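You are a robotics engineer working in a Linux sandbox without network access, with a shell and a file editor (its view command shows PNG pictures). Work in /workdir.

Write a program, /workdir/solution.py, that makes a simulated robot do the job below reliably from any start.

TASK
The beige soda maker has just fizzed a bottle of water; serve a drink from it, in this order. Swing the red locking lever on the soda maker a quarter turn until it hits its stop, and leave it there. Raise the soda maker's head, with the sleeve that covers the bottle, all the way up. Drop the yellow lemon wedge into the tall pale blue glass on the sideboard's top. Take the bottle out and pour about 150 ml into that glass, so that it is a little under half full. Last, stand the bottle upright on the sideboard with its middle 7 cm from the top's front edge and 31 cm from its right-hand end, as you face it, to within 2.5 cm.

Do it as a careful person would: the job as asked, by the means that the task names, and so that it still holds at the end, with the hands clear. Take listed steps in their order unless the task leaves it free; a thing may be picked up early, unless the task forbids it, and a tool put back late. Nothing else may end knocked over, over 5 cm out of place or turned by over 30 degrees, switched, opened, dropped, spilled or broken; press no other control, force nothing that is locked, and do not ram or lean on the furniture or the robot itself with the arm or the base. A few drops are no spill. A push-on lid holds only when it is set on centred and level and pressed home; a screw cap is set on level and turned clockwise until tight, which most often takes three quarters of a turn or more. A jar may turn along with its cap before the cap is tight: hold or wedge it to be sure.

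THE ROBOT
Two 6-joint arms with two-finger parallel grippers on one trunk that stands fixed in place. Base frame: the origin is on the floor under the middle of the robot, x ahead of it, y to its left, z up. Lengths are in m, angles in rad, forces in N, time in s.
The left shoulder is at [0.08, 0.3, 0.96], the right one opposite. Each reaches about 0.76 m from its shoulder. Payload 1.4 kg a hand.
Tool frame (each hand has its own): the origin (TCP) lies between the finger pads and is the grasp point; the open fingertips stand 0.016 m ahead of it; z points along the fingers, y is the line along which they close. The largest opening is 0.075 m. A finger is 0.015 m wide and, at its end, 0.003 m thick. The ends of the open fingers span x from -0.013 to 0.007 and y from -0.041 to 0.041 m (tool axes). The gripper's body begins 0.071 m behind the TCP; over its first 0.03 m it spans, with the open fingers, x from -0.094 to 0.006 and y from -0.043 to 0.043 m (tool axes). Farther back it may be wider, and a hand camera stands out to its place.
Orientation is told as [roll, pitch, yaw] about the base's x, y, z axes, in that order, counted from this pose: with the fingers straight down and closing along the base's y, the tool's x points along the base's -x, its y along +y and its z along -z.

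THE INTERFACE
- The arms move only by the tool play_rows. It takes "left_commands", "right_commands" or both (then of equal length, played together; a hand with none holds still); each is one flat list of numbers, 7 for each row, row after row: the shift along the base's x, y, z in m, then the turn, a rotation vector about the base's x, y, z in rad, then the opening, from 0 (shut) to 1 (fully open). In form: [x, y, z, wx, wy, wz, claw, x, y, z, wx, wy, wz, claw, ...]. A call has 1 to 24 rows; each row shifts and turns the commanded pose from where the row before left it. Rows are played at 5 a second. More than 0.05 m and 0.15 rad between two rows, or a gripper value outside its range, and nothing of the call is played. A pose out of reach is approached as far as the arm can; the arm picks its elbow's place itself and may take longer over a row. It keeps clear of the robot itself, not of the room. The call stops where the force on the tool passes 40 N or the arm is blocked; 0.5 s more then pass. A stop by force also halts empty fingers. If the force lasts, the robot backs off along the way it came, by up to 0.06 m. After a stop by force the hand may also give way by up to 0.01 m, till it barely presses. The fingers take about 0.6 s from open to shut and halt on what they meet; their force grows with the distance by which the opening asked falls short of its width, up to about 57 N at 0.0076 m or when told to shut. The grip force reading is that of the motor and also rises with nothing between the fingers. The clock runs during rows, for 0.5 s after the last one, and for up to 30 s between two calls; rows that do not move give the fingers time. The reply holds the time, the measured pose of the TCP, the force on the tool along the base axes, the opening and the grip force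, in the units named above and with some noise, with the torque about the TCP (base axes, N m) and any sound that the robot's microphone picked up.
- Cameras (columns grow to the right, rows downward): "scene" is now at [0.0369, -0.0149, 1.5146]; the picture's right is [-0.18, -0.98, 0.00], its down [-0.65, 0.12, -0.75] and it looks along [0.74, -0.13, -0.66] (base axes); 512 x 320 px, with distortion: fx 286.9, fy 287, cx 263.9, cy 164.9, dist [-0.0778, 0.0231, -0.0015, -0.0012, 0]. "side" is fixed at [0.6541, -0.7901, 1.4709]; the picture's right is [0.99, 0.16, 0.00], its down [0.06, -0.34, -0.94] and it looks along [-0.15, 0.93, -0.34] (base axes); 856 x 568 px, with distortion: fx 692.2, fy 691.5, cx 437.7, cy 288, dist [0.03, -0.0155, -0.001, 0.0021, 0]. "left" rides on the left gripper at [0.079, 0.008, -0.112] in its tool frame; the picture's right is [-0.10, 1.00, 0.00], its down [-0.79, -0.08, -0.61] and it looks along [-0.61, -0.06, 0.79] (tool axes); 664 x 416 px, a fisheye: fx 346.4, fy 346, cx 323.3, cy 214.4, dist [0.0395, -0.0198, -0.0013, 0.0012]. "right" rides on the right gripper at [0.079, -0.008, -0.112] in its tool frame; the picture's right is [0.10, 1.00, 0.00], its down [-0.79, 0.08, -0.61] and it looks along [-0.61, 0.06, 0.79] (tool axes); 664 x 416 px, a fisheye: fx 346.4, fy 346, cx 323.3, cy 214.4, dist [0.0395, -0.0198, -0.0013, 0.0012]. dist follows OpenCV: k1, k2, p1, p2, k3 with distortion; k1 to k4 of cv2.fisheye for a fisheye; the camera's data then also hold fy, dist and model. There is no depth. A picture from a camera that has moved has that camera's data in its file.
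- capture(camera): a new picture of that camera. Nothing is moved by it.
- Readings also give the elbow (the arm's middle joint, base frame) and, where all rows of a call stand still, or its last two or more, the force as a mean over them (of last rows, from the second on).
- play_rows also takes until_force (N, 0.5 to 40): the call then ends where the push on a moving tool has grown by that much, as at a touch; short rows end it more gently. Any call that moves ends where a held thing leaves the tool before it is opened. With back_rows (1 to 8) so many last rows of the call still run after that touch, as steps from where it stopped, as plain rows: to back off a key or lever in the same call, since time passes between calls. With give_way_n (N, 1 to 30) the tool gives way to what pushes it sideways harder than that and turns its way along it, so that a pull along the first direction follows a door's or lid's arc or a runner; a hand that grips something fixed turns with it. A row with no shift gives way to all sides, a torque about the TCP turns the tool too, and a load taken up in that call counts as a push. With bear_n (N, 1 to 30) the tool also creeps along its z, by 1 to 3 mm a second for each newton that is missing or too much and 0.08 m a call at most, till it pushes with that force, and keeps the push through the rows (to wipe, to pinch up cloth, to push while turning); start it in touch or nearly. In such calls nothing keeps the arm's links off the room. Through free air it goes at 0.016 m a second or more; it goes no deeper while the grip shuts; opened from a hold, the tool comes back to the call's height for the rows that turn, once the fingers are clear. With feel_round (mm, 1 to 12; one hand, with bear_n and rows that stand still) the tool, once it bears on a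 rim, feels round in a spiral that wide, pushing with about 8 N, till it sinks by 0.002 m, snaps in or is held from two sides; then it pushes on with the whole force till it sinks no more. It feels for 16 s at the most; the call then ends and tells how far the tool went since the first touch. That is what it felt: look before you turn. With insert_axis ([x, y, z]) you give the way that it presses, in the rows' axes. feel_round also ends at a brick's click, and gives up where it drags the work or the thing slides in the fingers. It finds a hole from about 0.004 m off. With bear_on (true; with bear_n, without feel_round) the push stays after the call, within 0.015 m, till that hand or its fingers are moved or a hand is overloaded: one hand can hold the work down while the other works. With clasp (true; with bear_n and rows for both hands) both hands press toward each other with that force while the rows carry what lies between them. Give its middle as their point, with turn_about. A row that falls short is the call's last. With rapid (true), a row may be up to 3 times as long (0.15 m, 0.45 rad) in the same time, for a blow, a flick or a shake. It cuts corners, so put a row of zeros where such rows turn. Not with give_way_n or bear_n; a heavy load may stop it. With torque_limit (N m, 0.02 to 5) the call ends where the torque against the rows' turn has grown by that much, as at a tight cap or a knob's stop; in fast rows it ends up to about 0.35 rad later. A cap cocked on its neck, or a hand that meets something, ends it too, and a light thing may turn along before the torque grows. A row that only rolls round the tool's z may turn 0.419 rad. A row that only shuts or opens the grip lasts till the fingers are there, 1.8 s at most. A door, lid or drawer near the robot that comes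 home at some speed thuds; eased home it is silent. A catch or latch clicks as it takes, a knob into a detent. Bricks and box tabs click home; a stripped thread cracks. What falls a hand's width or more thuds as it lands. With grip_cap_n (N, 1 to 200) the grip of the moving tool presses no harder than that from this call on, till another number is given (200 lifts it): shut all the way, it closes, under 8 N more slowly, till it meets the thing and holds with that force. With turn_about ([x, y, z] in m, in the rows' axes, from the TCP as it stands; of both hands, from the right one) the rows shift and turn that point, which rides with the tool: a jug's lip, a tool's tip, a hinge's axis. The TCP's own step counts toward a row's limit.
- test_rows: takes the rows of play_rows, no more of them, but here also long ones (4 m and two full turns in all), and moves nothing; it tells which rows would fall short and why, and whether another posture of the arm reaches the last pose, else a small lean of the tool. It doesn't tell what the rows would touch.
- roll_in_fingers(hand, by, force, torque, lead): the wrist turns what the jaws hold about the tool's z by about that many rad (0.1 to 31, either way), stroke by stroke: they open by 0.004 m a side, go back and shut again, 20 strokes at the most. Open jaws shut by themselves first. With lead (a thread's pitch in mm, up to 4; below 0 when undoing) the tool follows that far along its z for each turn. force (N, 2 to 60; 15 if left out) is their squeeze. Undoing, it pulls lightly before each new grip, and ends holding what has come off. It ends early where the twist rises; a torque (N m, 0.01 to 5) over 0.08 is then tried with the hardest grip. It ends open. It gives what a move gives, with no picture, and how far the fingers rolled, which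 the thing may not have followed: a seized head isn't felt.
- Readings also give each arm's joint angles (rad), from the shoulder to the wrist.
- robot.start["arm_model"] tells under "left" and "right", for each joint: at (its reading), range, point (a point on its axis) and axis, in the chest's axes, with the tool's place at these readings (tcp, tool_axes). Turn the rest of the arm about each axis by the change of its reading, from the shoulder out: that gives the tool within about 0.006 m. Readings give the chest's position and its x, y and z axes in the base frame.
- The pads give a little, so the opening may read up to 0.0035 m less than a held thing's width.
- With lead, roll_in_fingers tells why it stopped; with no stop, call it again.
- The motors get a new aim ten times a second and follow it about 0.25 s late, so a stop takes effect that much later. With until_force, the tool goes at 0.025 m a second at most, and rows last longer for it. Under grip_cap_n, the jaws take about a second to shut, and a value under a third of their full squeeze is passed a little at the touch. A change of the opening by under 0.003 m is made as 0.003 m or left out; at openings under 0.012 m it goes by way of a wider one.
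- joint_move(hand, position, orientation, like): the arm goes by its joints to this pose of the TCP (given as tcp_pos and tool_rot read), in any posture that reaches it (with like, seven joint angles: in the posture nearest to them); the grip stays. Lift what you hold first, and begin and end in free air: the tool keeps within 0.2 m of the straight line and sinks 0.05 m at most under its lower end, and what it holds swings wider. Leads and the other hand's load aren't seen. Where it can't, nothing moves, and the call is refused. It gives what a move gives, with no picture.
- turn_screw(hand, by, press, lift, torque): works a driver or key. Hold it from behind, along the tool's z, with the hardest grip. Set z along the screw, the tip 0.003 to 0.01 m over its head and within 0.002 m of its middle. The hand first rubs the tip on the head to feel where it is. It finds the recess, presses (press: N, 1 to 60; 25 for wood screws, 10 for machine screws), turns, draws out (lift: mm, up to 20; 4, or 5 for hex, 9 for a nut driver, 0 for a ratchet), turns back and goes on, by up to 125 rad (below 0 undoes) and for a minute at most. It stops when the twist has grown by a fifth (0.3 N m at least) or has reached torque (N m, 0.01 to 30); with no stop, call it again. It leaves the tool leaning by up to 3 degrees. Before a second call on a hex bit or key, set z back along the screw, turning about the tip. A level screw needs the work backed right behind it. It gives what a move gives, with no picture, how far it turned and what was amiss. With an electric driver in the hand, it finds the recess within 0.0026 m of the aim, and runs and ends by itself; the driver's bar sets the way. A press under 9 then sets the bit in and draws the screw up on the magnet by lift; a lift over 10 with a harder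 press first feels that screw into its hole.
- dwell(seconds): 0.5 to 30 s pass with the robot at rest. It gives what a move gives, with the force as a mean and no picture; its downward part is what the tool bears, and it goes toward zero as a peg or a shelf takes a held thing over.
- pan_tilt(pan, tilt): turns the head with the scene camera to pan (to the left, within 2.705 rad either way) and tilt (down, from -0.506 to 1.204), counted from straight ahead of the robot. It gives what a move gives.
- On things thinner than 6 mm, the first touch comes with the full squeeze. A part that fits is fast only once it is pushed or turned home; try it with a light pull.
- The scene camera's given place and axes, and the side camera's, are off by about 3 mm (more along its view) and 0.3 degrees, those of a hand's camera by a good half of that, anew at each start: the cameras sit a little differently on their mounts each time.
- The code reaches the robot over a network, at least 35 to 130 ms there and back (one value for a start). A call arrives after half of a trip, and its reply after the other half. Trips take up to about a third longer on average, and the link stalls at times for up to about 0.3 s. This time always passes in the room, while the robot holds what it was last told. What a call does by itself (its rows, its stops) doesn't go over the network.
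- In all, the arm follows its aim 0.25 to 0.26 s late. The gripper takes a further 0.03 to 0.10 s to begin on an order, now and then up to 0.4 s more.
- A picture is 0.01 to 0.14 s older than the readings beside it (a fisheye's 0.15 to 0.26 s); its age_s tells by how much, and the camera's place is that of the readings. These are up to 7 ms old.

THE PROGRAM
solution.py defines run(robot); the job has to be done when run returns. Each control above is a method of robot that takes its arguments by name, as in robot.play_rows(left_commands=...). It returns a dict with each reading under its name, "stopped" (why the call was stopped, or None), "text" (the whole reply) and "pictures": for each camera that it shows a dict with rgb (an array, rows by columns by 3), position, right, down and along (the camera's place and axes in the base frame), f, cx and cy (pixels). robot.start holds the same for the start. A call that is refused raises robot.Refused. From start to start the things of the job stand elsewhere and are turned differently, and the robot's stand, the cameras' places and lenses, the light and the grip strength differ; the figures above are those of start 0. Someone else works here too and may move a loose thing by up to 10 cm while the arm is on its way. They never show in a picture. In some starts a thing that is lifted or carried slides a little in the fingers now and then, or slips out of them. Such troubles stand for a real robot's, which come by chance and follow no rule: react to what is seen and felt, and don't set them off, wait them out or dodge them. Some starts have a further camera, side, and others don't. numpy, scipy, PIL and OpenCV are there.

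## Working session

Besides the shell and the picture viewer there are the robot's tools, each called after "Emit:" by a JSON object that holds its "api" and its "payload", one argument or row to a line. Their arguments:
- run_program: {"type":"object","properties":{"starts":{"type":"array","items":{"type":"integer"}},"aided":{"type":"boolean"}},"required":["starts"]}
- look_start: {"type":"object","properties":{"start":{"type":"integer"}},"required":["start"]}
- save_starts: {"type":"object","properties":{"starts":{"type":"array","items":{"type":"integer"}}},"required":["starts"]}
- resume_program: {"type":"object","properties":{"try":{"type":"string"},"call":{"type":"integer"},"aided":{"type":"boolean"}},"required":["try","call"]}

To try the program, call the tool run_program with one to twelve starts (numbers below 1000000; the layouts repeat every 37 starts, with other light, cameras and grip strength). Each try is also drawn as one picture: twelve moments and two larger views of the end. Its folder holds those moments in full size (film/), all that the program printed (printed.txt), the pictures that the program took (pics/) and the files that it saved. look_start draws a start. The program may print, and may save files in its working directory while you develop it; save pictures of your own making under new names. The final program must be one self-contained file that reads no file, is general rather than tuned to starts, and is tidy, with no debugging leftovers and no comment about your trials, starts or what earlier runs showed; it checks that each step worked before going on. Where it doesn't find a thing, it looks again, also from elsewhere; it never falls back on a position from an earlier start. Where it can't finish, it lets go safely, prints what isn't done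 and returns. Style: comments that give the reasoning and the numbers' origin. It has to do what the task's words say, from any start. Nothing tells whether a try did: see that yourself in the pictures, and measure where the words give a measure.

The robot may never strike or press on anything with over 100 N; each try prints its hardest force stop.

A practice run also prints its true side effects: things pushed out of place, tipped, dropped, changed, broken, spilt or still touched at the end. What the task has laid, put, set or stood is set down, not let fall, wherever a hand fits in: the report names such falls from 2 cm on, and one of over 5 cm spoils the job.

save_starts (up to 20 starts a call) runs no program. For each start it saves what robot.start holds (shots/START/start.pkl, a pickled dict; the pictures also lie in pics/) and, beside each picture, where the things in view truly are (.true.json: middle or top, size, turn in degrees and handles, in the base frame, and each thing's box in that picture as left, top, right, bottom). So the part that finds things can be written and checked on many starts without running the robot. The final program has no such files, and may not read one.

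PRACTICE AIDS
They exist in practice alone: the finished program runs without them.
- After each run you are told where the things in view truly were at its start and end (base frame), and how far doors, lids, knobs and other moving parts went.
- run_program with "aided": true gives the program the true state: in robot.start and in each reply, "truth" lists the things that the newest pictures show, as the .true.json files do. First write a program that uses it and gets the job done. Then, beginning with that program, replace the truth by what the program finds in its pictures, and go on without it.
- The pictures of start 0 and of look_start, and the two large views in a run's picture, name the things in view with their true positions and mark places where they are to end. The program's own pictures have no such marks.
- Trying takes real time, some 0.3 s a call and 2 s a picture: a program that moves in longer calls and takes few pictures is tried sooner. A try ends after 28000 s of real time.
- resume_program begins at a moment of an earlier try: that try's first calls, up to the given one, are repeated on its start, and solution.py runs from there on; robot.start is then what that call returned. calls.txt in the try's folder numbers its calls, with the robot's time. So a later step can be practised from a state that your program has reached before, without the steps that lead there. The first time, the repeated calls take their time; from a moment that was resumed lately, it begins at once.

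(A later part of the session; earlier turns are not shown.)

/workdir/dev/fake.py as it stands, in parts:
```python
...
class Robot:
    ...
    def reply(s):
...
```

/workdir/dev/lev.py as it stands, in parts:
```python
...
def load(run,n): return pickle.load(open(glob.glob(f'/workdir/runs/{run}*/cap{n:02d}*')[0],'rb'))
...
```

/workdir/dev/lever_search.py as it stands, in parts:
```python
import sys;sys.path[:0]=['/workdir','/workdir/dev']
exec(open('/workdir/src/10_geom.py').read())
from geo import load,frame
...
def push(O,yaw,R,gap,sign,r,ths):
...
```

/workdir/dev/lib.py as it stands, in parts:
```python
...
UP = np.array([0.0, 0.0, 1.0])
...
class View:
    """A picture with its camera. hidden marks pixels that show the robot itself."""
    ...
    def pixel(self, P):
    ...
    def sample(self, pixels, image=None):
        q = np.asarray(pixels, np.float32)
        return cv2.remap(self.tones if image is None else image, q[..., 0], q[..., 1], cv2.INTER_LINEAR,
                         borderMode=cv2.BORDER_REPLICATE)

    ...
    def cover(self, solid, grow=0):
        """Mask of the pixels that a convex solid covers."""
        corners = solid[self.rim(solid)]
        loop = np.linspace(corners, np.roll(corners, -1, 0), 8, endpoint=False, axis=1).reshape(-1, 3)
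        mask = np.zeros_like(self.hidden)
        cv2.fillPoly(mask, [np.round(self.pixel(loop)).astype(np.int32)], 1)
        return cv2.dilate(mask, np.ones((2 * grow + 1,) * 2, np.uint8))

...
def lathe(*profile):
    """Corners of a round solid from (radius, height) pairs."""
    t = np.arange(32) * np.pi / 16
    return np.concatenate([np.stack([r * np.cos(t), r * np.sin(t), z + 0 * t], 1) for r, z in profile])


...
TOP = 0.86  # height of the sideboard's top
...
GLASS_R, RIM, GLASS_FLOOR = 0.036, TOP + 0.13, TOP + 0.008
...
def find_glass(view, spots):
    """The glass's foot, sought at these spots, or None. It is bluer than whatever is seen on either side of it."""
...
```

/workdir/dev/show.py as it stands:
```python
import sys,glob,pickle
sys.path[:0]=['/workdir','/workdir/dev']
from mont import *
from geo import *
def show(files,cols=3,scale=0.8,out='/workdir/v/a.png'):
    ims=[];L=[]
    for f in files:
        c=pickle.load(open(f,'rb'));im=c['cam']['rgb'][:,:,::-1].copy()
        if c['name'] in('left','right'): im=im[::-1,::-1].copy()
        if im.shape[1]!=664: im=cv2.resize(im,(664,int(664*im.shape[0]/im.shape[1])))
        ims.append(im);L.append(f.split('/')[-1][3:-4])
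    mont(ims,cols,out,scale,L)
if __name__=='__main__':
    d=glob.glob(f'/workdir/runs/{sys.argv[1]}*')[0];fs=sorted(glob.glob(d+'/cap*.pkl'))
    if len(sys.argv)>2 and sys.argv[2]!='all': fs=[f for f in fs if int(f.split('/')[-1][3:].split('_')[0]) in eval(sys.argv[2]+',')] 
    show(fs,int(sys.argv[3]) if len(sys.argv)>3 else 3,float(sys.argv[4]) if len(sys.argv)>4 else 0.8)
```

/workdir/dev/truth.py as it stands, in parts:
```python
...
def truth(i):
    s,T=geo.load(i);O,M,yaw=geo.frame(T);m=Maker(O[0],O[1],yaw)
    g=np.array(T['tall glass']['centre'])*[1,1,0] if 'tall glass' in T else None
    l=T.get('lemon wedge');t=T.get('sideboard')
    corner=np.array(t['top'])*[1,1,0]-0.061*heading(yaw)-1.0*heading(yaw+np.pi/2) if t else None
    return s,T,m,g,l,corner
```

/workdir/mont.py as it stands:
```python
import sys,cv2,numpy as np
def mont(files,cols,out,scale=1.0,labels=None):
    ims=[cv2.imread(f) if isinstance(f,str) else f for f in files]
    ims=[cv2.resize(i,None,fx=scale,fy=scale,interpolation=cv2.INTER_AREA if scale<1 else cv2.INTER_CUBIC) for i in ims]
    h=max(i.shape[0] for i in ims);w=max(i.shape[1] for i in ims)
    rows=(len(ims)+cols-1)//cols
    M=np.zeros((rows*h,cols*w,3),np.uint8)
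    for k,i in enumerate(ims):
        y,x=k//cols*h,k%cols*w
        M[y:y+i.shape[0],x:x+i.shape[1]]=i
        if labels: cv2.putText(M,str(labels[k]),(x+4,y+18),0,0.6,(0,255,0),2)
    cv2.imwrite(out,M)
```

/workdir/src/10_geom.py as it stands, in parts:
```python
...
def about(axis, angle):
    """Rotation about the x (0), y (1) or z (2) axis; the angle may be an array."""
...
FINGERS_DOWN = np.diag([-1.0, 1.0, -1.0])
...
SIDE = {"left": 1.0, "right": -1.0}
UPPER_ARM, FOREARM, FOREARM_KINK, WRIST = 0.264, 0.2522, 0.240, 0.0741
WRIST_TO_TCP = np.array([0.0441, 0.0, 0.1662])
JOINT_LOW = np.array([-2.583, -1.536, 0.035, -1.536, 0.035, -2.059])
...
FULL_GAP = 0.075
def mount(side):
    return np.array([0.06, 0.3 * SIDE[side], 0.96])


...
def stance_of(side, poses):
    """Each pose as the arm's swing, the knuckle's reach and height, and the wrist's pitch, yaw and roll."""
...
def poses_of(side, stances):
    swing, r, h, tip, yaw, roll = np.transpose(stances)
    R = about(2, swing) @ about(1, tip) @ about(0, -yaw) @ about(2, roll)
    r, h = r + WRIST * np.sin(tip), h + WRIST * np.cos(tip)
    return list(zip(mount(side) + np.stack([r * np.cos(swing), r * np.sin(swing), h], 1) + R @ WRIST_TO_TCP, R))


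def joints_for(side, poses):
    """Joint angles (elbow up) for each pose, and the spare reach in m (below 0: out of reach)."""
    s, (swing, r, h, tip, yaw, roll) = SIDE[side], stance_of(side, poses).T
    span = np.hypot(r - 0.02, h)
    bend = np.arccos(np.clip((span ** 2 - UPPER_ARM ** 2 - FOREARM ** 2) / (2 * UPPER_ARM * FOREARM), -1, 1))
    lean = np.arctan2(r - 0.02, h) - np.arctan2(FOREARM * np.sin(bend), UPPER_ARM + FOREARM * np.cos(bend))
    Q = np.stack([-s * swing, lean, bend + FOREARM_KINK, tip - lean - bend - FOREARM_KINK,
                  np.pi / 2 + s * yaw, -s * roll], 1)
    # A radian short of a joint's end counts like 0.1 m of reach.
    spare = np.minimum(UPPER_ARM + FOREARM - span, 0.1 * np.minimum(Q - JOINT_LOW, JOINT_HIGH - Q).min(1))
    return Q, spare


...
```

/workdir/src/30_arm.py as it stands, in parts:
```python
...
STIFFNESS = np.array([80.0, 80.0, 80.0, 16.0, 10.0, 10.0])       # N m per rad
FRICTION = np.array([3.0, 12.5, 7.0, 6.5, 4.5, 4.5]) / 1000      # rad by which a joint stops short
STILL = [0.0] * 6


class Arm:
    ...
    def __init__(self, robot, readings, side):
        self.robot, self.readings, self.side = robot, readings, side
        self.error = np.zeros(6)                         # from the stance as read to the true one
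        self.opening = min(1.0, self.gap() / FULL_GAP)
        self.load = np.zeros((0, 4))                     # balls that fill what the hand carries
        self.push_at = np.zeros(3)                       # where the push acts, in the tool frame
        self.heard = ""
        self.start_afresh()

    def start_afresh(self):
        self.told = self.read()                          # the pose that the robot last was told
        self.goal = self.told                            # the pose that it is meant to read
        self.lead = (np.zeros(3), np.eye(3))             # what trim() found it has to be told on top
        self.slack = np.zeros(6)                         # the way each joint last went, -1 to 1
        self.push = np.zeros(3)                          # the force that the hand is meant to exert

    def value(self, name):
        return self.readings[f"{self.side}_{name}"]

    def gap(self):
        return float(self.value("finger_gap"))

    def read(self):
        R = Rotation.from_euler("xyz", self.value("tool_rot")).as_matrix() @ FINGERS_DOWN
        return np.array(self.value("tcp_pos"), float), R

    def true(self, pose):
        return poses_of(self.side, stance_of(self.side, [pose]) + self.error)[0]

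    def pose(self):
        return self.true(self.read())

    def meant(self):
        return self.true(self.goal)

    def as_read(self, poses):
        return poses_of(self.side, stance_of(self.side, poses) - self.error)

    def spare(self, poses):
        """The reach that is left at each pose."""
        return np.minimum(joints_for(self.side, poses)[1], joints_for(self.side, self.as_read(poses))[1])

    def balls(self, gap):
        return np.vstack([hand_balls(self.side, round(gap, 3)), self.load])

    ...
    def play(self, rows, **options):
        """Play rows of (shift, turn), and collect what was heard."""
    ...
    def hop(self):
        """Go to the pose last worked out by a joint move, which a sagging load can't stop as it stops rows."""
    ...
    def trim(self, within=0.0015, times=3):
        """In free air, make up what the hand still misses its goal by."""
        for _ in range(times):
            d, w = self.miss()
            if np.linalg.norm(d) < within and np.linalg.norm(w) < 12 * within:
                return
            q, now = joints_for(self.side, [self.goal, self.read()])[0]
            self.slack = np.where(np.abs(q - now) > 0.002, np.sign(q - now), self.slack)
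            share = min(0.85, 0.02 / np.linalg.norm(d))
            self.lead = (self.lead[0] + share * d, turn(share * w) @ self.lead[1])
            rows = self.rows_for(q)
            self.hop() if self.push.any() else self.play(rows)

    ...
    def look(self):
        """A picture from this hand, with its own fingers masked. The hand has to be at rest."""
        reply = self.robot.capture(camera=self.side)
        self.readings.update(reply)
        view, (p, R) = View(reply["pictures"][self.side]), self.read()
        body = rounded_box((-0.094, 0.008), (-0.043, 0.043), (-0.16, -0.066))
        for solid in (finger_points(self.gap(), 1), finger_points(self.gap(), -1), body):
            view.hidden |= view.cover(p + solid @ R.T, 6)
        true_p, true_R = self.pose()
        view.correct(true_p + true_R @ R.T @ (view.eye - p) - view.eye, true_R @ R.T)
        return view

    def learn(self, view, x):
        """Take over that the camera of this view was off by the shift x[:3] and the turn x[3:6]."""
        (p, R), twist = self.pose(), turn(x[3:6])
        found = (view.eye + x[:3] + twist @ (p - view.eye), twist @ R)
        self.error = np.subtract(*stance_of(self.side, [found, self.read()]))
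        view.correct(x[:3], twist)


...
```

```bash
cd /workdir && cp -r src src_036 && python3 - <<'EOF'
import re
p='src/10_geom.py';s=open(p).read()
s=s.replace("WRIST_TO_TCP = np.array","REACH = UPPER_ARM + FOREARM  # from the shoulder to the knuckle, which is the wrist's first joint\nWRIST_TO_TCP = np.array")
s=s.replace("np.minimum(UPPER_ARM + FOREARM - span,","np.minimum(REACH - span,")
s=s.replace('''def joints_for(side, poses):''','''def span_of(stances):
    """The knuckle's distance from the shoulder, which lies 0.02 m off the axis of the swing."""
    return np.hypot(stances[:, 1] - 0.02, stances[:, 2])


def stretched(stances, span):
    """The stances with the knuckle that far from the shoulder."""
    result = stances.copy()
    result[:, 1:3] = [0.02, 0] + (stances[:, 1:3] - [0.02, 0]) * (span / span_of(stances))[:, None]
    return result


def joints_for(side, poses):''')
open(p,'w').write(s)

p='src/30_arm.py';s=open(p).read()
s=s.replace('''FRICTION = np.array([3.0, 12.5, 7.0, 6.5, 4.5, 4.5]) / 1000      # rad by which a joint stops short
STILL = [0.0] * 6
''','''FRICTION = np.array([6.0, 12.5, 7.0, 6.5, 4.5, 4.5]) / 1000      # rad by which a joint stops short
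PLAY = 0.003                                                     # of the first, this much doesn't show in its reading
STILL = [0.0] * 6


def span_table(extra):
    """Spans as read, and as they truly are less the extra by which the bent arm is longer than it reads.

    The extra stems from the elbow's angle, which does ever less as the arm gets straight. The table ends
    where the true span grows no more. The curve was fitted to pictures taken while stretching."""
    bend = np.linspace(3.1, 0.15, 200)
    slope = REACH / 2 * np.sin(bend / 2)
    true = REACH * np.cos((bend - extra * slope / (slope ** 2 + 0.0124 ** 2)) / 2)
    end = np.argmax(np.diff(true, append=0) < 0) + 1
    return REACH * np.cos(bend[:end] / 2), true[:end] - extra
''')
old=s[s.index("        self.error = np.zeros(6)  "):s.index("    def balls(self, gap):")]
new='''        self.error = np.zeros(6)                         # from the stance as read to the true one
        self.spans = span_table(0.0)
        self.opening = min(1.0, self.gap() / FULL_GAP)
        self.holds = None                                # the name of what the hand carries
        self.load = np.zeros((0, 4))                     # balls that fill it
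        self.push = np.zeros(3)                          # the force that the hand is meant to exert
        self.push_at = np.zeros(3)                       # where it acts, in the tool frame
        self.heard = ""
        self.start_afresh()

    def start_afresh(self):
        """After a stop, the robot goes on from where the hand is."""
        self.slack = np.zeros(6)                         # the way each joint last went, -1 to 1
        self.told = self.raw()                           # the pose that the robot last was told
        self.goal = self.told                            # the pose that it is meant to read
        self.lead = (np.zeros(3), np.eye(3))             # what trim() found it has to be told on top
        if self.holds != "bottle":
            self.push = np.zeros(3)

    def value(self, name):
        return self.readings[f"{self.side}_{name}"]

    def gap(self):
        return float(self.value("finger_gap"))

    def raw(self):
        R = Rotation.from_euler("xyz", self.value("tool_rot")).as_matrix() @ FINGERS_DOWN
        return np.array(self.value("tcp_pos"), float), R

    def read(self):
        (p, R), play = self.raw(), about(2, SIDE[self.side] * PLAY * self.slack[0])
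        return mount(self.side) + play @ (p - mount(self.side)), play @ R

    def unerring(self, pose):
        """The true stance at a pose as read, but for the error."""
        stances = stance_of(self.side, [pose])
        return stretched(stances, np.interp(span_of(stances), *self.spans))

    def true(self, pose):
        return poses_of(self.side, self.unerring(pose) + self.error)[0]

    def pose(self):
        return self.true(self.read())

    def meant(self):
        return self.true(self.goal)

    def as_read(self, poses):
        stances = stance_of(self.side, poses) - self.error
        return poses_of(self.side, stretched(stances, np.interp(span_of(stances), *self.spans[::-1])))

    def spare(self, poses):
        """The reach that is left at each pose."""
        stances = stance_of(self.side, poses) - self.error
        in_range = [joints_for(self.side, these)[1] for these in (poses, poses_of(self.side, stretched(stances, 0.9 * span_of(stances))))]
        return np.min([self.spans[1][-1] - span_of(stances), *in_range], 0)

'''
s=s.replace(old,new)
open(p,'w').write(s)
EOF
```

```text
(no output)
```

```bash
cd /workdir && python3 - <<'EOF'
p='src/30_arm.py';s=open(p).read()
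old=s[s.index("    def spare(self, poses):"):s.index("    def balls(self, gap):")]
s=s.replace(old,'''    def spare(self, poses):
        """The reach that is left at each pose."""
        span = span_of(stance_of(self.side, poses) - self.error)
        return np.minimum(self.spans[1][-1] - span, joints_for(self.side, self.as_read(poses))[1])

''')
s=s.replace('''View(reply["pictures"][self.side]), self.read()''','''View(reply["pictures"][self.side]), self.raw()''')
s=s.replace('''        found = (view.eye + x[:3] + twist @ (p - view.eye), twist @ R)
        self.error = np.subtract(*stance_of(self.side, [found, self.read()]))
''','''        found, read = stance_of(self.side, [(view.eye + x[:3] + twist @ (p - view.eye), twist @ R), self.read()])[:, None]
        if span_of(read)[0] < REACH - 0.025:
            self.spans = span_table((span_of(found) - span_of(read))[0])
        self.error = (found - self.unerring(self.read()))[0]
''')
s=s.replace('''            self.hop() if self.push.any() else self.play(rows)''','''            self.hop() if self.holds == "bottle" else self.play(rows)''')
open(p,'w').write(s)
EOF
grep -n "push.any\|\.load" src/*.py; cat /tmp/sumf.py; cat /tmp/lay.py | head -30; cat dev/t_held.py
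```

```text
src/30_arm.py:31:        self.load = np.zeros((0, 4))                     # balls that fill it
src/30_arm.py:84:        return np.vstack([hand_balls(self.side, round(gap, 3)), self.load])
src/50_workplace.py:130:        if arm.push.any():
src/50_workplace.py:140:                if p[2] < RIM - 0.05 and not arm.push.any():
src/50_workplace.py:144:                height, pitch = (1.27, GRIP_PITCH) if arm.push.any() else (1.12, -0.3)
src/50_workplace.py:196:            if arm not in self.parked and not arm.push.any():
src/70_lemon.py:130:    arm.load = wedge_balls(plan.way)
src/70_lemon.py:138:    arm.load = arm.load[:0]
src/70_lemon.py:203:    arm = next((arm for arm in work.arms if len(arm.load) and arm.gap() > 0.007), None)
src/70_lemon.py:208:            hand.load = hand.load[:0]
src/70_lemon.py:215:    plan = plan_drop(work, arm, arm.load)
src/80_bottle.py:93:    arm.goal, arm.load, arm.push_at, work.bottle = arm.read(), HELD_BOTTLE, MOUTH + 0.15 * DOWNWARD, None
src/80_bottle.py:163:        if arm.push.any():
src/80_bottle.py:179:    work.bottle, arm.load = (p + R @ MOUTH) * [1, 1, 0] + TOP * UP, arm.load[:0]
src/80_bottle.py:201:    return next((arm for arm in work.arms if arm.push.any()), None)
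import pickle,sys
for pat in sys.argv[1:]:
    print('==',pat)
    for i in range(37):
        _,log=pickle.load(open(f'/tmp/track{i}.pkl','rb'))
        print('%2d'%i,' || '.join(l.strip()[len(pat)+1:] for l in log if l.strip().startswith(pat)))
import sys;sys.path[:0]=['/workdir','/workdir/dev']
from truth import *
for i in range(37):
    s,T,m,g,l,c=truth(i)
    goal=T.get('goal of soda bottle')
    f=lambda p:'   None    ' if p is None else '%5.2f %5.2f'%tuple(p[:2])
    print('%2d'%i,'yaw %4d'%round(np.degrees(m.yaw)),'maker',f(m.origin),'glass',f(g),'loc',f(None if g is None else m.local(g)),'lemon',f(l and l['centre']),'loc',f(l and m.local(l['centre'])),l and round((l['yaw']-np.degrees(m.yaw)+90)%180-90),'corner',f(None if c is None else m.local(c)),'side' in s['pictures'], [round(np.linalg.norm((m.origin-mount(k))[:2]),2) for k in SIDE],g is not None and [round(np.linalg.norm((g-mount(k))[:2]),2) for k in SIDE])
print(T.keys())
import sys;sys.path[:0]=['/workdir','/workdir/dev']
from offs import *
import re
print('expected centre',((MOUTH+0.115*DOWNWARD)*1000).round())
for s in sys.argv[1:]:
    d='/workdir/runs/'+s
    tot={int(m[1]):(np.array(m[2].split(),float)/1000,deg(np.array(m[3].split(),float))) for m in re.finditer(r'learn . cap (\d+) moved \[.*?\] total \[(.*?)\] \[(.*?)\]',open(d+'/log.txt').read())}
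    m=re.search(r'find_glass \[(.*?)\] true \[(.*?)\]',open(d+'/log.txt').read());bias=(np.array(m[1].split(),float)-np.array(m[2].split(),float))*[1,1,0]/1000
    k=0
    for f in sorted(glob.glob(d+'/cap*_left_*.pkl')+glob.glob(d+'/cap*_right_*.pkl')):
        c=pickle.load(open(f,'rb'));n=int(re.search(r'cap(\d+)',f)[1])
        a=arm_of(c)
        if n not in tot or not 0.027<a.gap()<0.04: continue
        if c['tag']=='watch_glass':
            k+=1
            if k%4!=1: continue
        p,R=a.read();p,R=p+tot[n][0]-bias,turn(tot[n][1])@R
        b=c['T']['soda bottle'];loc=(np.array(b['centre'])-p)@R
        print(s[9:],n,c['tag'][:5],'centre in tool',(loc*1000).round(),'tilt',b['tilt'],'hand pitch %.1f'%np.degrees(np.arcsin(R[2,2])),'level offset',((np.array(b['centre'])-p)@np.array([level(R[:,2]),np.cross(UP,level(R[:,2])),UP]).T*1000).round(),'gap',a.gap())
```

```bash
cd /workdir && cat > dev/t_inglass.py <<'EOF'
import sys,glob,pickle,re
sys.path[:0]=['/workdir','/workdir/dev']
from lib import *
ims=[]
for d in sorted(glob.glob('/workdir/runs/'+sys.argv[1]+'*')):
    rows=[]
    for f in sorted(glob.glob(d+'/cap*_scene_*.pkl')):
        c=pickle.load(open(f,'rb'));T=c['T']
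        if 'tall glass' not in T or 'lemon wedge' not in T: continue
        g=np.array(T['tall glass']['centre'])*[1,1,0];l=np.array(T['lemon wedge']['centre'])
        inside=np.linalg.norm((l-g)[:2])<0.03
        rows.append((f,inside,g,c))
    pre=[r for r in rows if not r[1]][-1:];post=[r for r in rows if r[1]][:1]
    for f,inside,g,c in pre+post:
        v=View(c['cam']);u,w=v.pixel(g+(TOP+0.05)*UP).astype(int)
        im=np.pad(v.rgb,((50,50),(50,50),(0,0)))[w+50-32:w+50+32,u+50-28:u+50+28]
        ims.append(cv2.resize(im[:,:,::-1],None,fx=4,fy=4,interpolation=cv2.INTER_CUBIC))
        m=v.cover(g+lathe((0.028,TOP+0.008),(0.028,TOP+0.04)))>0
        t=v.tones[m];print(f[14:],inside,m.sum(),np.percentile(t[:,2],[10,50,90,97]).round(2),np.percentile(t[:,1],[10,50,90,97]).round(2))
while len(ims)%6: ims.append(0*ims[0])
cv2.imwrite('/workdir/v/a.png',np.vstack([np.hstack(ims[i:i+6]) for i in range(0,len(ims),6)]))
EOF
python3 dev/t_inglass.py 036
```

```text
036_start0/cap24_scene_look_for.pkl False 329 [0.09 0.14 0.16 0.17] [-0.11 -0.03  0.39  0.74]
036_start0/cap30_scene_.pkl True 329 [0.1  0.15 0.17 0.18] [-0.07  0.05  0.4   0.77]
036_start1/cap16_scene_look_for.pkl False 491 [0.08 0.12 0.16 0.16] [-0.29 -0.12  0.31  0.67]
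036_start1/cap22_scene_.pkl True 491 [0.07 0.13 0.19 0.2 ] [-0.2  -0.01  0.47  0.65]
036_start10/cap16_scene_look_for.pkl False 476 [0.08 0.14 0.17 0.17] [-0.14 -0.04  0.51  1.15]
036_start10/cap22_scene_.pkl True 476 [0.09 0.14 0.18 0.19] [-0.11  0.07  0.61  1.18]
036_start11/cap04_scene_look_for.pkl False 289 [0.09 0.14 0.18 0.19] [-0.01  0.06  0.63  0.86]
036_start14/cap19_scene_look_for.pkl False 226 [0.07 0.12 0.14 0.15] [-0.27 -0.21  0.31  0.68]
036_start14/cap25_scene_.pkl True 226 [0.08 0.12 0.15 0.16] [-0.23 -0.11  0.31  0.7 ]
036_start2/cap19_scene_look_for.pkl False 474 [0.1  0.14 0.16 0.16] [-0.07  0.    0.4   0.67]
036_start2/cap25_scene_.pkl True 476 [0.09 0.14 0.17 0.18] [-0.03  0.08  0.41  0.67]
036_start20/cap05_scene_look_for.pkl False 202 [0.11 0.14 0.17 0.17] [0.07 0.17 0.54 0.73]
036_start23/cap16_scene_look_for.pkl False 243 [0.1  0.15 0.17 0.18] [-0.06  0.    0.47  0.98]
036_start23/cap22_scene_.pkl True 243 [0.11 0.16 0.19 0.2 ] [-0.02  0.12  0.5   0.99]
```

View /workdir/v/a.png

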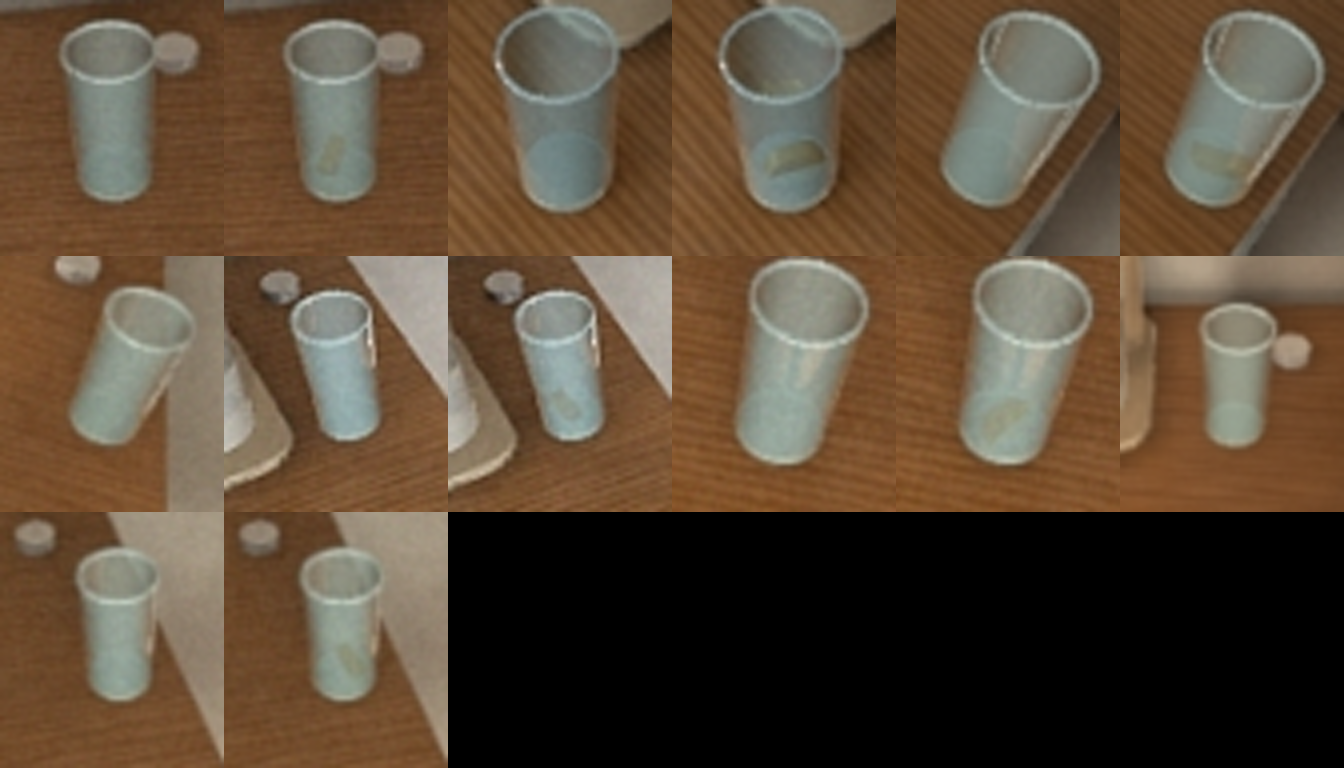

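```bash
cd /workdir && cat > dev/t_inglass.py <<'EOF'
import sys,glob,pickle,re
sys.path[:0]=['/workdir','/workdir/dev']
from lib import *
def stat(view,glass):
    steps=np.arange(-0.02,0.021,0.002)
    spots=np.array([[x,y,GLASS_FLOOR+0.002] for x in steps for y in steps if np.hypot(x,y)<0.02])
    px=view.pixel(glass+spots);t=view.sample(px[None])[0]
    y=t[:,1]
    return np.percentile(y,85)-np.percentile(y,15), np.percentile(y,92)-np.percentile(y,30), np.percentile(t[:,2],85)-np.percentile(t[:,2],15)
if sys.argv[1]=='shots':
    from truth import *
    out=[]
    for i in range(37):
        s,T,m,g,l,c=truth(i)
        if g is None: continue
        v=View(s['pictures']['scene']);gg=find_glass(v,np.array([[g[0]+a,g[1]+b,0] for a in(-.008,0,.008) for b in (-.008,0,.008)]))
        if gg is not None: out.append(stat(v,gg))
    print(np.sort(np.array(out),0).T.round(2))
else:
  for d in sorted(glob.glob('/workdir/runs/'+sys.argv[1]+'*')):
    rows=[]
    for f in sorted(glob.glob(d+'/cap*_scene_*.pkl')):
        c=pickle.load(open(f,'rb'));T=c['T']
        if 'tall glass' not in T or 'lemon wedge' not in T: continue
        g=np.array(T['tall glass']['centre'])*[1,1,0];l=np.array(T['lemon wedge']['centre'])
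        rows.append((f,np.linalg.norm((l-g)[:2])<0.03,g,c))
    for f,inside,g,c in [r for r in rows if not r[1]][-1:]+[r for r in rows if r[1]][:1]:
        v=View(c['cam']);gg=find_glass(v,np.array([[g[0]+a,g[1]+b,0] for a in(-.008,0,.008) for b in (-.008,0,.008)]))
        print(f[14:],inside,gg is not None and np.round(stat(v,gg),2))
EOF
python3 dev/t_inglass.py 036; python3 dev/t_inglass.py shots
```

```text
036_start0/cap24_scene_look_for.pkl False [0.05 0.06 0.02]
036_start0/cap30_scene_.pkl True [0.28 0.3  0.02]
036_start1/cap16_scene_look_for.pkl False [0.11 0.13 0.02]
036_start1/cap22_scene_.pkl True [0.52 0.53 0.05]
036_start10/cap16_scene_look_for.pkl False [0.09 0.16 0.02]
036_start10/cap22_scene_.pkl True [0.33 0.37 0.03]
036_start11/cap04_scene_look_for.pkl False [0.05 0.05 0.02]
036_start14/cap19_scene_look_for.pkl False [0.04 0.06 0.02]
036_start14/cap25_scene_.pkl True [0.17 0.17 0.02]
036_start2/cap19_scene_look_for.pkl False [0.04 0.05 0.02]
036_start2/cap25_scene_.pkl True [0.24 0.22 0.03]
036_start20/cap05_scene_look_for.pkl False [0.04 0.06 0.01]
036_start23/cap16_scene_look_for.pkl False [0.03 0.05 0.01]
036_start23/cap22_scene_.pkl True [0.29 0.28 0.03]
[[0.03 0.03 0.03 0.03 0.03 0.04 0.04 0.04 0.04 0.04 0.04 0.04 0.04 0.04 0.05 0.05 0.05 0.05 0.06 0.06 0.06 0.07 0.08 0.08 0.08 0.08 0.1  0.11 0.12 0.13 0.15 0.2  0.23 0.24 0.25 0.29]
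 [0.03 0.03 0.04 0.04 0.04 0.05 0.05 0.05 0.05 0.05 0.05 0.05 0.06 0.06 0.06 0.07 0.07 0.07 0.08 0.08 0.08 0.09 0.1  0.11 0.12 0.14 0.14 0.15 0.15 0.17 0.2  0.22 0.23 0.25 0.29 0.33]
 [0.01 0.01 0.01 0.01 0.01 0.01 0.01 0.01 0.01 0.01 0.02 0.02 0.02 0.02 0.02 0.02 0.02 0.02 0.02 0.02 0.02 0.02 0.02 0.02 0.02 0.02 0.02 0.03 0.03 0.04 0.04 0.04 0.05 0.05 0.05 0.05]]
```

```bash
cd /workdir && python3 dev/t_held.py 036_start0 036_start1 036_start2 036_start10 036_start14 036_start23 2>&1 | cut -c1-200; cat dev/offs.py | head -30; grep -n "MOUTH" -r /workdir/dev/exp_common.py /workdir/dev/e*.py | head
```

```text
expected centre [105.   0.  -7.]
0 33 fix centre in tool [107.   0.  18.] tilt 67 hand pitch -23.6 level offset [  0. -99. -45.] gap 0.0348
0 34 watch centre in tool [106.  -1.  20.] tilt 80 hand pitch -25.9 level offset [  11. -105.  -22.] gap 0.0351
0 38 watch centre in tool [106.   1.  20.] tilt 84 hand pitch -26.1 level offset [  14. -106.  -16.] gap 0.0351
0 42 watch centre in tool [106.   1.  20.] tilt 87 hand pitch -26.4 level offset [  17. -106.  -11.] gap 0.0351
0 46 watch centre in tool [106.   2.  22.] tilt 80 hand pitch -25.2 level offset [  12. -105.  -25.] gap 0.0351
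0 47 fix centre in tool [104.   3.   5.] tilt 2 hand pitch 5.5 level offset [  15.    2. -103.] gap 0.0345
0 48 fix centre in tool [103.   3.   4.] tilt 4 hand pitch 7.6 level offset [  17.    3. -102.] gap 0.0345
1 25 fix centre in tool [105.  -1.  12.] tilt 67 hand pitch -22.9 level offset [ -6. -96. -45.] gap 0.0345
1 26 watch centre in tool [107.   0.  14.] tilt 80 hand pitch -23.6 level offset [   6. -105.  -21.] gap 0.0345
1 30 watch centre in tool [108.  -0.  13.] tilt 84 hand pitch -24.6 level offset [   8. -108.  -13.] gap 0.0345
1 34 watch centre in tool [107.   3.  15.] tilt 87 hand pitch -25.7 level offset [  11. -107.  -11.] gap 0.0345
1 38 watch centre in tool [107.   0.  13.] tilt 80 hand pitch -21.6 level offset [   6. -106.  -19.] gap 0.0345
1 42 watch centre in tool [107.  -0.  19.] tilt 89 hand pitch -24.1 level offset [  19. -107.   -4.] gap 0.0345
1 46 watch centre in tool [109.   2.  16.] tilt 84 hand pitch -22.0 level offset [  12. -109.  -14.] gap 0.0345
1 47 fix centre in tool [106.  -2.  19.] tilt 14 hand pitch 8.5 level offset [  34.   -4. -102.] gap 0.0345
1 48 fix centre in tool [106.  -2.  18.] tilt 14 hand pitch 8.4 level offset [  33.   -2. -102.] gap 0.0345
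2 28 fix centre in tool [102.  -4.  -6.] tilt 73 hand pitch -23.4 level offset [-19. -96. -29.] gap 0.0347
2 29 watch centre in tool [103.  -4.  -5.] tilt 85 hand pitch -24.7 level offset [ -10. -103.   -9.] gap 0.0347
2 33 watch centre in tool [105.  -2.  -5.] tilt 89 hand pitch -25.2 level offset [  -7. -105.   -2.] gap 0.0347
2 37 watch centre in tool [104.  -2.  -5.] tilt 90 hand pitch -24.7 level offset [  -5. -104.    1.] gap 0.0347
2 39 fix centre in tool [108.   0.  -3.] tilt 1 hand pitch 6.3 level offset [   9.   -2. -108.] gap 0.0347
2 40 fix centre in tool [110.  -0.  -3.] tilt 3 hand pitch 8.2 level offset [  12.    0. -109.] gap 0.0347
10 25 fix centre in tool [104.   0.  11.] tilt 69 hand pitch -24.2 level offset [ -7.  95. -42.] gap 0.0348
10 26 watch centre in tool [105.  -1.  12.] tilt 81 hand pitch -23.9 level offset [  3. 103. -21.] gap 0.0346
10 30 watch centre in tool [105.  -0.  12.] tilt 85 hand pitch -24.7 level offset [  8. 104. -12.] gap 0.0346
10 34 watch centre in tool [105.  -0.  11.] tilt 89 hand pitch -24.4 level offset [ 10. 105.  -5.] gap 0.0346
10 38 watch centre in tool [105.  -1.  10.] tilt 91 hand pitch -24.8 level offset [ 10. 105.  -1.] gap 0.0346
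10 40 fix centre in tool [107.   1.   9.] tilt 12 hand pitch 8.5 level offset [  24.   -5. -104.] gap 0.0346
10 41 fix centre in tool [102.   0.   8.] tilt 10 hand pitch 7.1 level offset [  20.    0. -100.] gap 0.0346
10 45 fix centre in tool [103.  -2.  -6.] tilt 2 hand pitch 6.3 level offset [   6.   -5. -103.] gap 0.0348
10 46 fix centre in tool [103.  -3.  -6.] tilt 1 hand pitch 7.1 level offset [   7.   -4. -103.] gap 0.0348
14 28 fix centre in tool [106.   1.  21.] tilt 66 hand pitch -24.1 level offset [  2. -97. -47.] gap 0.0349
14 29 watch centre in tool [104.   3.  32.] tilt 76 hand pitch -23.4 level offset [  21. -103.  -30.] gap 0.0347
14 33 watch centre in tool [105.   2.  33.] tilt 80 hand pitch -24.9 level offset [  26. -104.  -24.] gap 0.0347
14 37 watch centre in tool [105.   3.  33.] tilt 83 hand pitch -25.2 level offset [  27. -105.  -19.] gap 0.0347
14 41 watch centre in tool [105.   3.  32.] tilt 76 hand pitch -23.9 level offset [  21. -103.  -31.] gap 0.0347
14 42 fix centre in tool [118.   1.  10.] tilt 7 hand pitch 5.8 level offset [  22.   -0. -116.] gap 0.0347
14 43 fix centre in tool [117.   1.   7.] tilt 8 hand pitch 6.8 level offset [  21.   -0. -115.] gap 0.0346
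14 47 fix centre in tool [103.  -9.  -6.] tilt 6 hand pitch 3.5 level offset [  -0.  -13. -102.] gap 0.0349
14 48 fix centre in tool [102.  -7.  -6.] tilt 1 hand pitch 7.5 level offset [   7.   -8. -102.] gap 0.0349
23 25 fix centre in tool [97. -2. 52.] tilt 60 hand pitch -24.1 level offset [ 31.  89. -58.] gap 0.035
23 26 watch centre in tool [96. -1. 54.] tilt 71 hand pitch -25.1 level offset [ 41.  94. -40.] gap 0.035
23 30 watch centre in tool [97. -5. 55.] tilt 74 hand pitch -25.8 level offset [ 43.  96. -37.] gap 0.035
23 34 watch centre in tool [98. -3. 53.] tilt 77 hand pitch -26.6 level offset [ 44.  98. -30.] gap 0.035
23 38 watch centre in tool [97. -3. 54.] tilt 72 hand pitch -24.4 level offset [ 41.  96. -40.] gap 0.035
23 39 fix centre in tool [108.  -5.  23.] tilt 15 hand pitch 6.2 level offset [  35.   -6. -104.] gap 0.0346
23 40 fix centre in tool [107.  -5.  24.] tilt 17 hand pitch 8.1 level offset [  39.   -5. -103.] gap 0.0346
import sys,pickle,glob;sys.path[:0]=['/workdir','/workdir/dev']
from lib import *
np.set_printoptions(precision=1,suppress=True,linewidth=200)
def maker_of(T):
    c=T['soda maker catch'];h=T['soda maker head'];d=np.array(c['pivot'][:2])-h['handles'][0][:2]
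    yaw=np.arctan2(d[1],d[0])-np.arctan2(-0.058,0.114)
    if abs(wrap(4*yaw+np.pi)%np.pi)<0.04 or abs(wrap(4*yaw+np.pi)%np.pi)>np.pi-0.04: yaw=deg(45*round(np.degrees(yaw)/45))
    o=np.array(c['pivot'])-about(2,yaw)@PIVOT
    m=Maker(o[0],o[1],yaw);m.lever=deg(c['now']);m.lift=0.135-h['now'];return m
class Fake:
    def __init__(s,c): s.c=c
    def capture(s,camera): return {'pictures':{camera:s.c['cam']}}
def arm_of(c): return Arm(Fake(c),dict(c['read']),c['name'])
if __name__=='__main__':
  out=[]
  for f in sorted(glob.glob('/workdir/runs/*/cap*_left_*.pkl')+glob.glob('/workdir/runs/*/cap*_right_*.pkl')):
    c=pickle.load(open(f,'rb'))
    if 'soda maker head' not in c['T'] or 'soda maker catch' not in c['T']: continue
    try: a=arm_of(c);m=maker_of(c['T'])
    except Exception as e: continue
    v=a.look();D=m.solids()
    fit=seek(v,lambda x:as_seen(D,v.eye,x),np.zeros(6),np.r_[[0.015]*3,[0.05]*3],70)
    if fit.score<0.56 or len(fit.hits)<200: continue
    a.learn(v,fit.x);q,qt=joints_for(a.side,[a.read(),a.pose()])[0]
    out.append((f.split('/')[-2].split('start')[1],a.side,q,a.read(),a.pose(),np.array(a.value('force')),f))
    print(f.split('/')[-2][:3],out[-1][0],a.side[0],f.split('_')[-1][:-4].ljust(7),round(fit.score,2),'q',np.degrees(q).round(0),'d',np.degrees(qt-q),'sh',a.shift*1000,flush=True)
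  pickle.dump(out,open('/tmp/offs.pkl','wb'))
```

```bash
cd /workdir && ls runs/036_start2 | head -80 | tr '\n' ' '; python3 dev/show.py 036_start2 "26,27,28,29,36,42" 3 0.8
```

```text
calls.txt cap01_scene_look_for.pkl cap02_scene_look_for.pkl cap03_scene_look_for.pkl cap04_scene_look_for.pkl cap05_left_fix.pkl cap06_left_fix.pkl cap07_left_measure.pkl cap08_left_fix.pkl cap09_left_fix.pkl cap10_left_measure.pkl cap11_left_fix.pkl cap12_left_fix.pkl cap13_left_measure.pkl cap14_left_fix.pkl cap15_left_fix.pkl cap16_left_measure.pkl cap17_scene_look_for.pkl cap18_scene_look_for.pkl cap19_scene_look_for.pkl cap20_left_fix.pkl cap21_left_sight_lemon.pkl cap22_left_sight_lemon.pkl cap23_left_fix.pkl cap24_left_fix.pkl cap25_scene_.pkl cap26_left_fix.pkl cap27_left_fix.pkl cap28_left_fix.pkl cap29_left_watch_glass.pkl cap30_left_watch_glass.pkl cap31_left_watch_glass.pkl cap32_left_watch_glass.pkl cap33_left_watch_glass.pkl cap34_left_watch_glass.pkl cap35_left_watch_glass.pkl cap36_left_watch_glass.pkl cap37_left_watch_glass.pkl cap38_left_watch_glass.pkl cap39_left_fix.pkl cap40_left_fix.pkl cap41_scene_look_for.pkl film film.png log.txt pics printed.txt raw.txt refit.pk solution.py states.pkl 
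```

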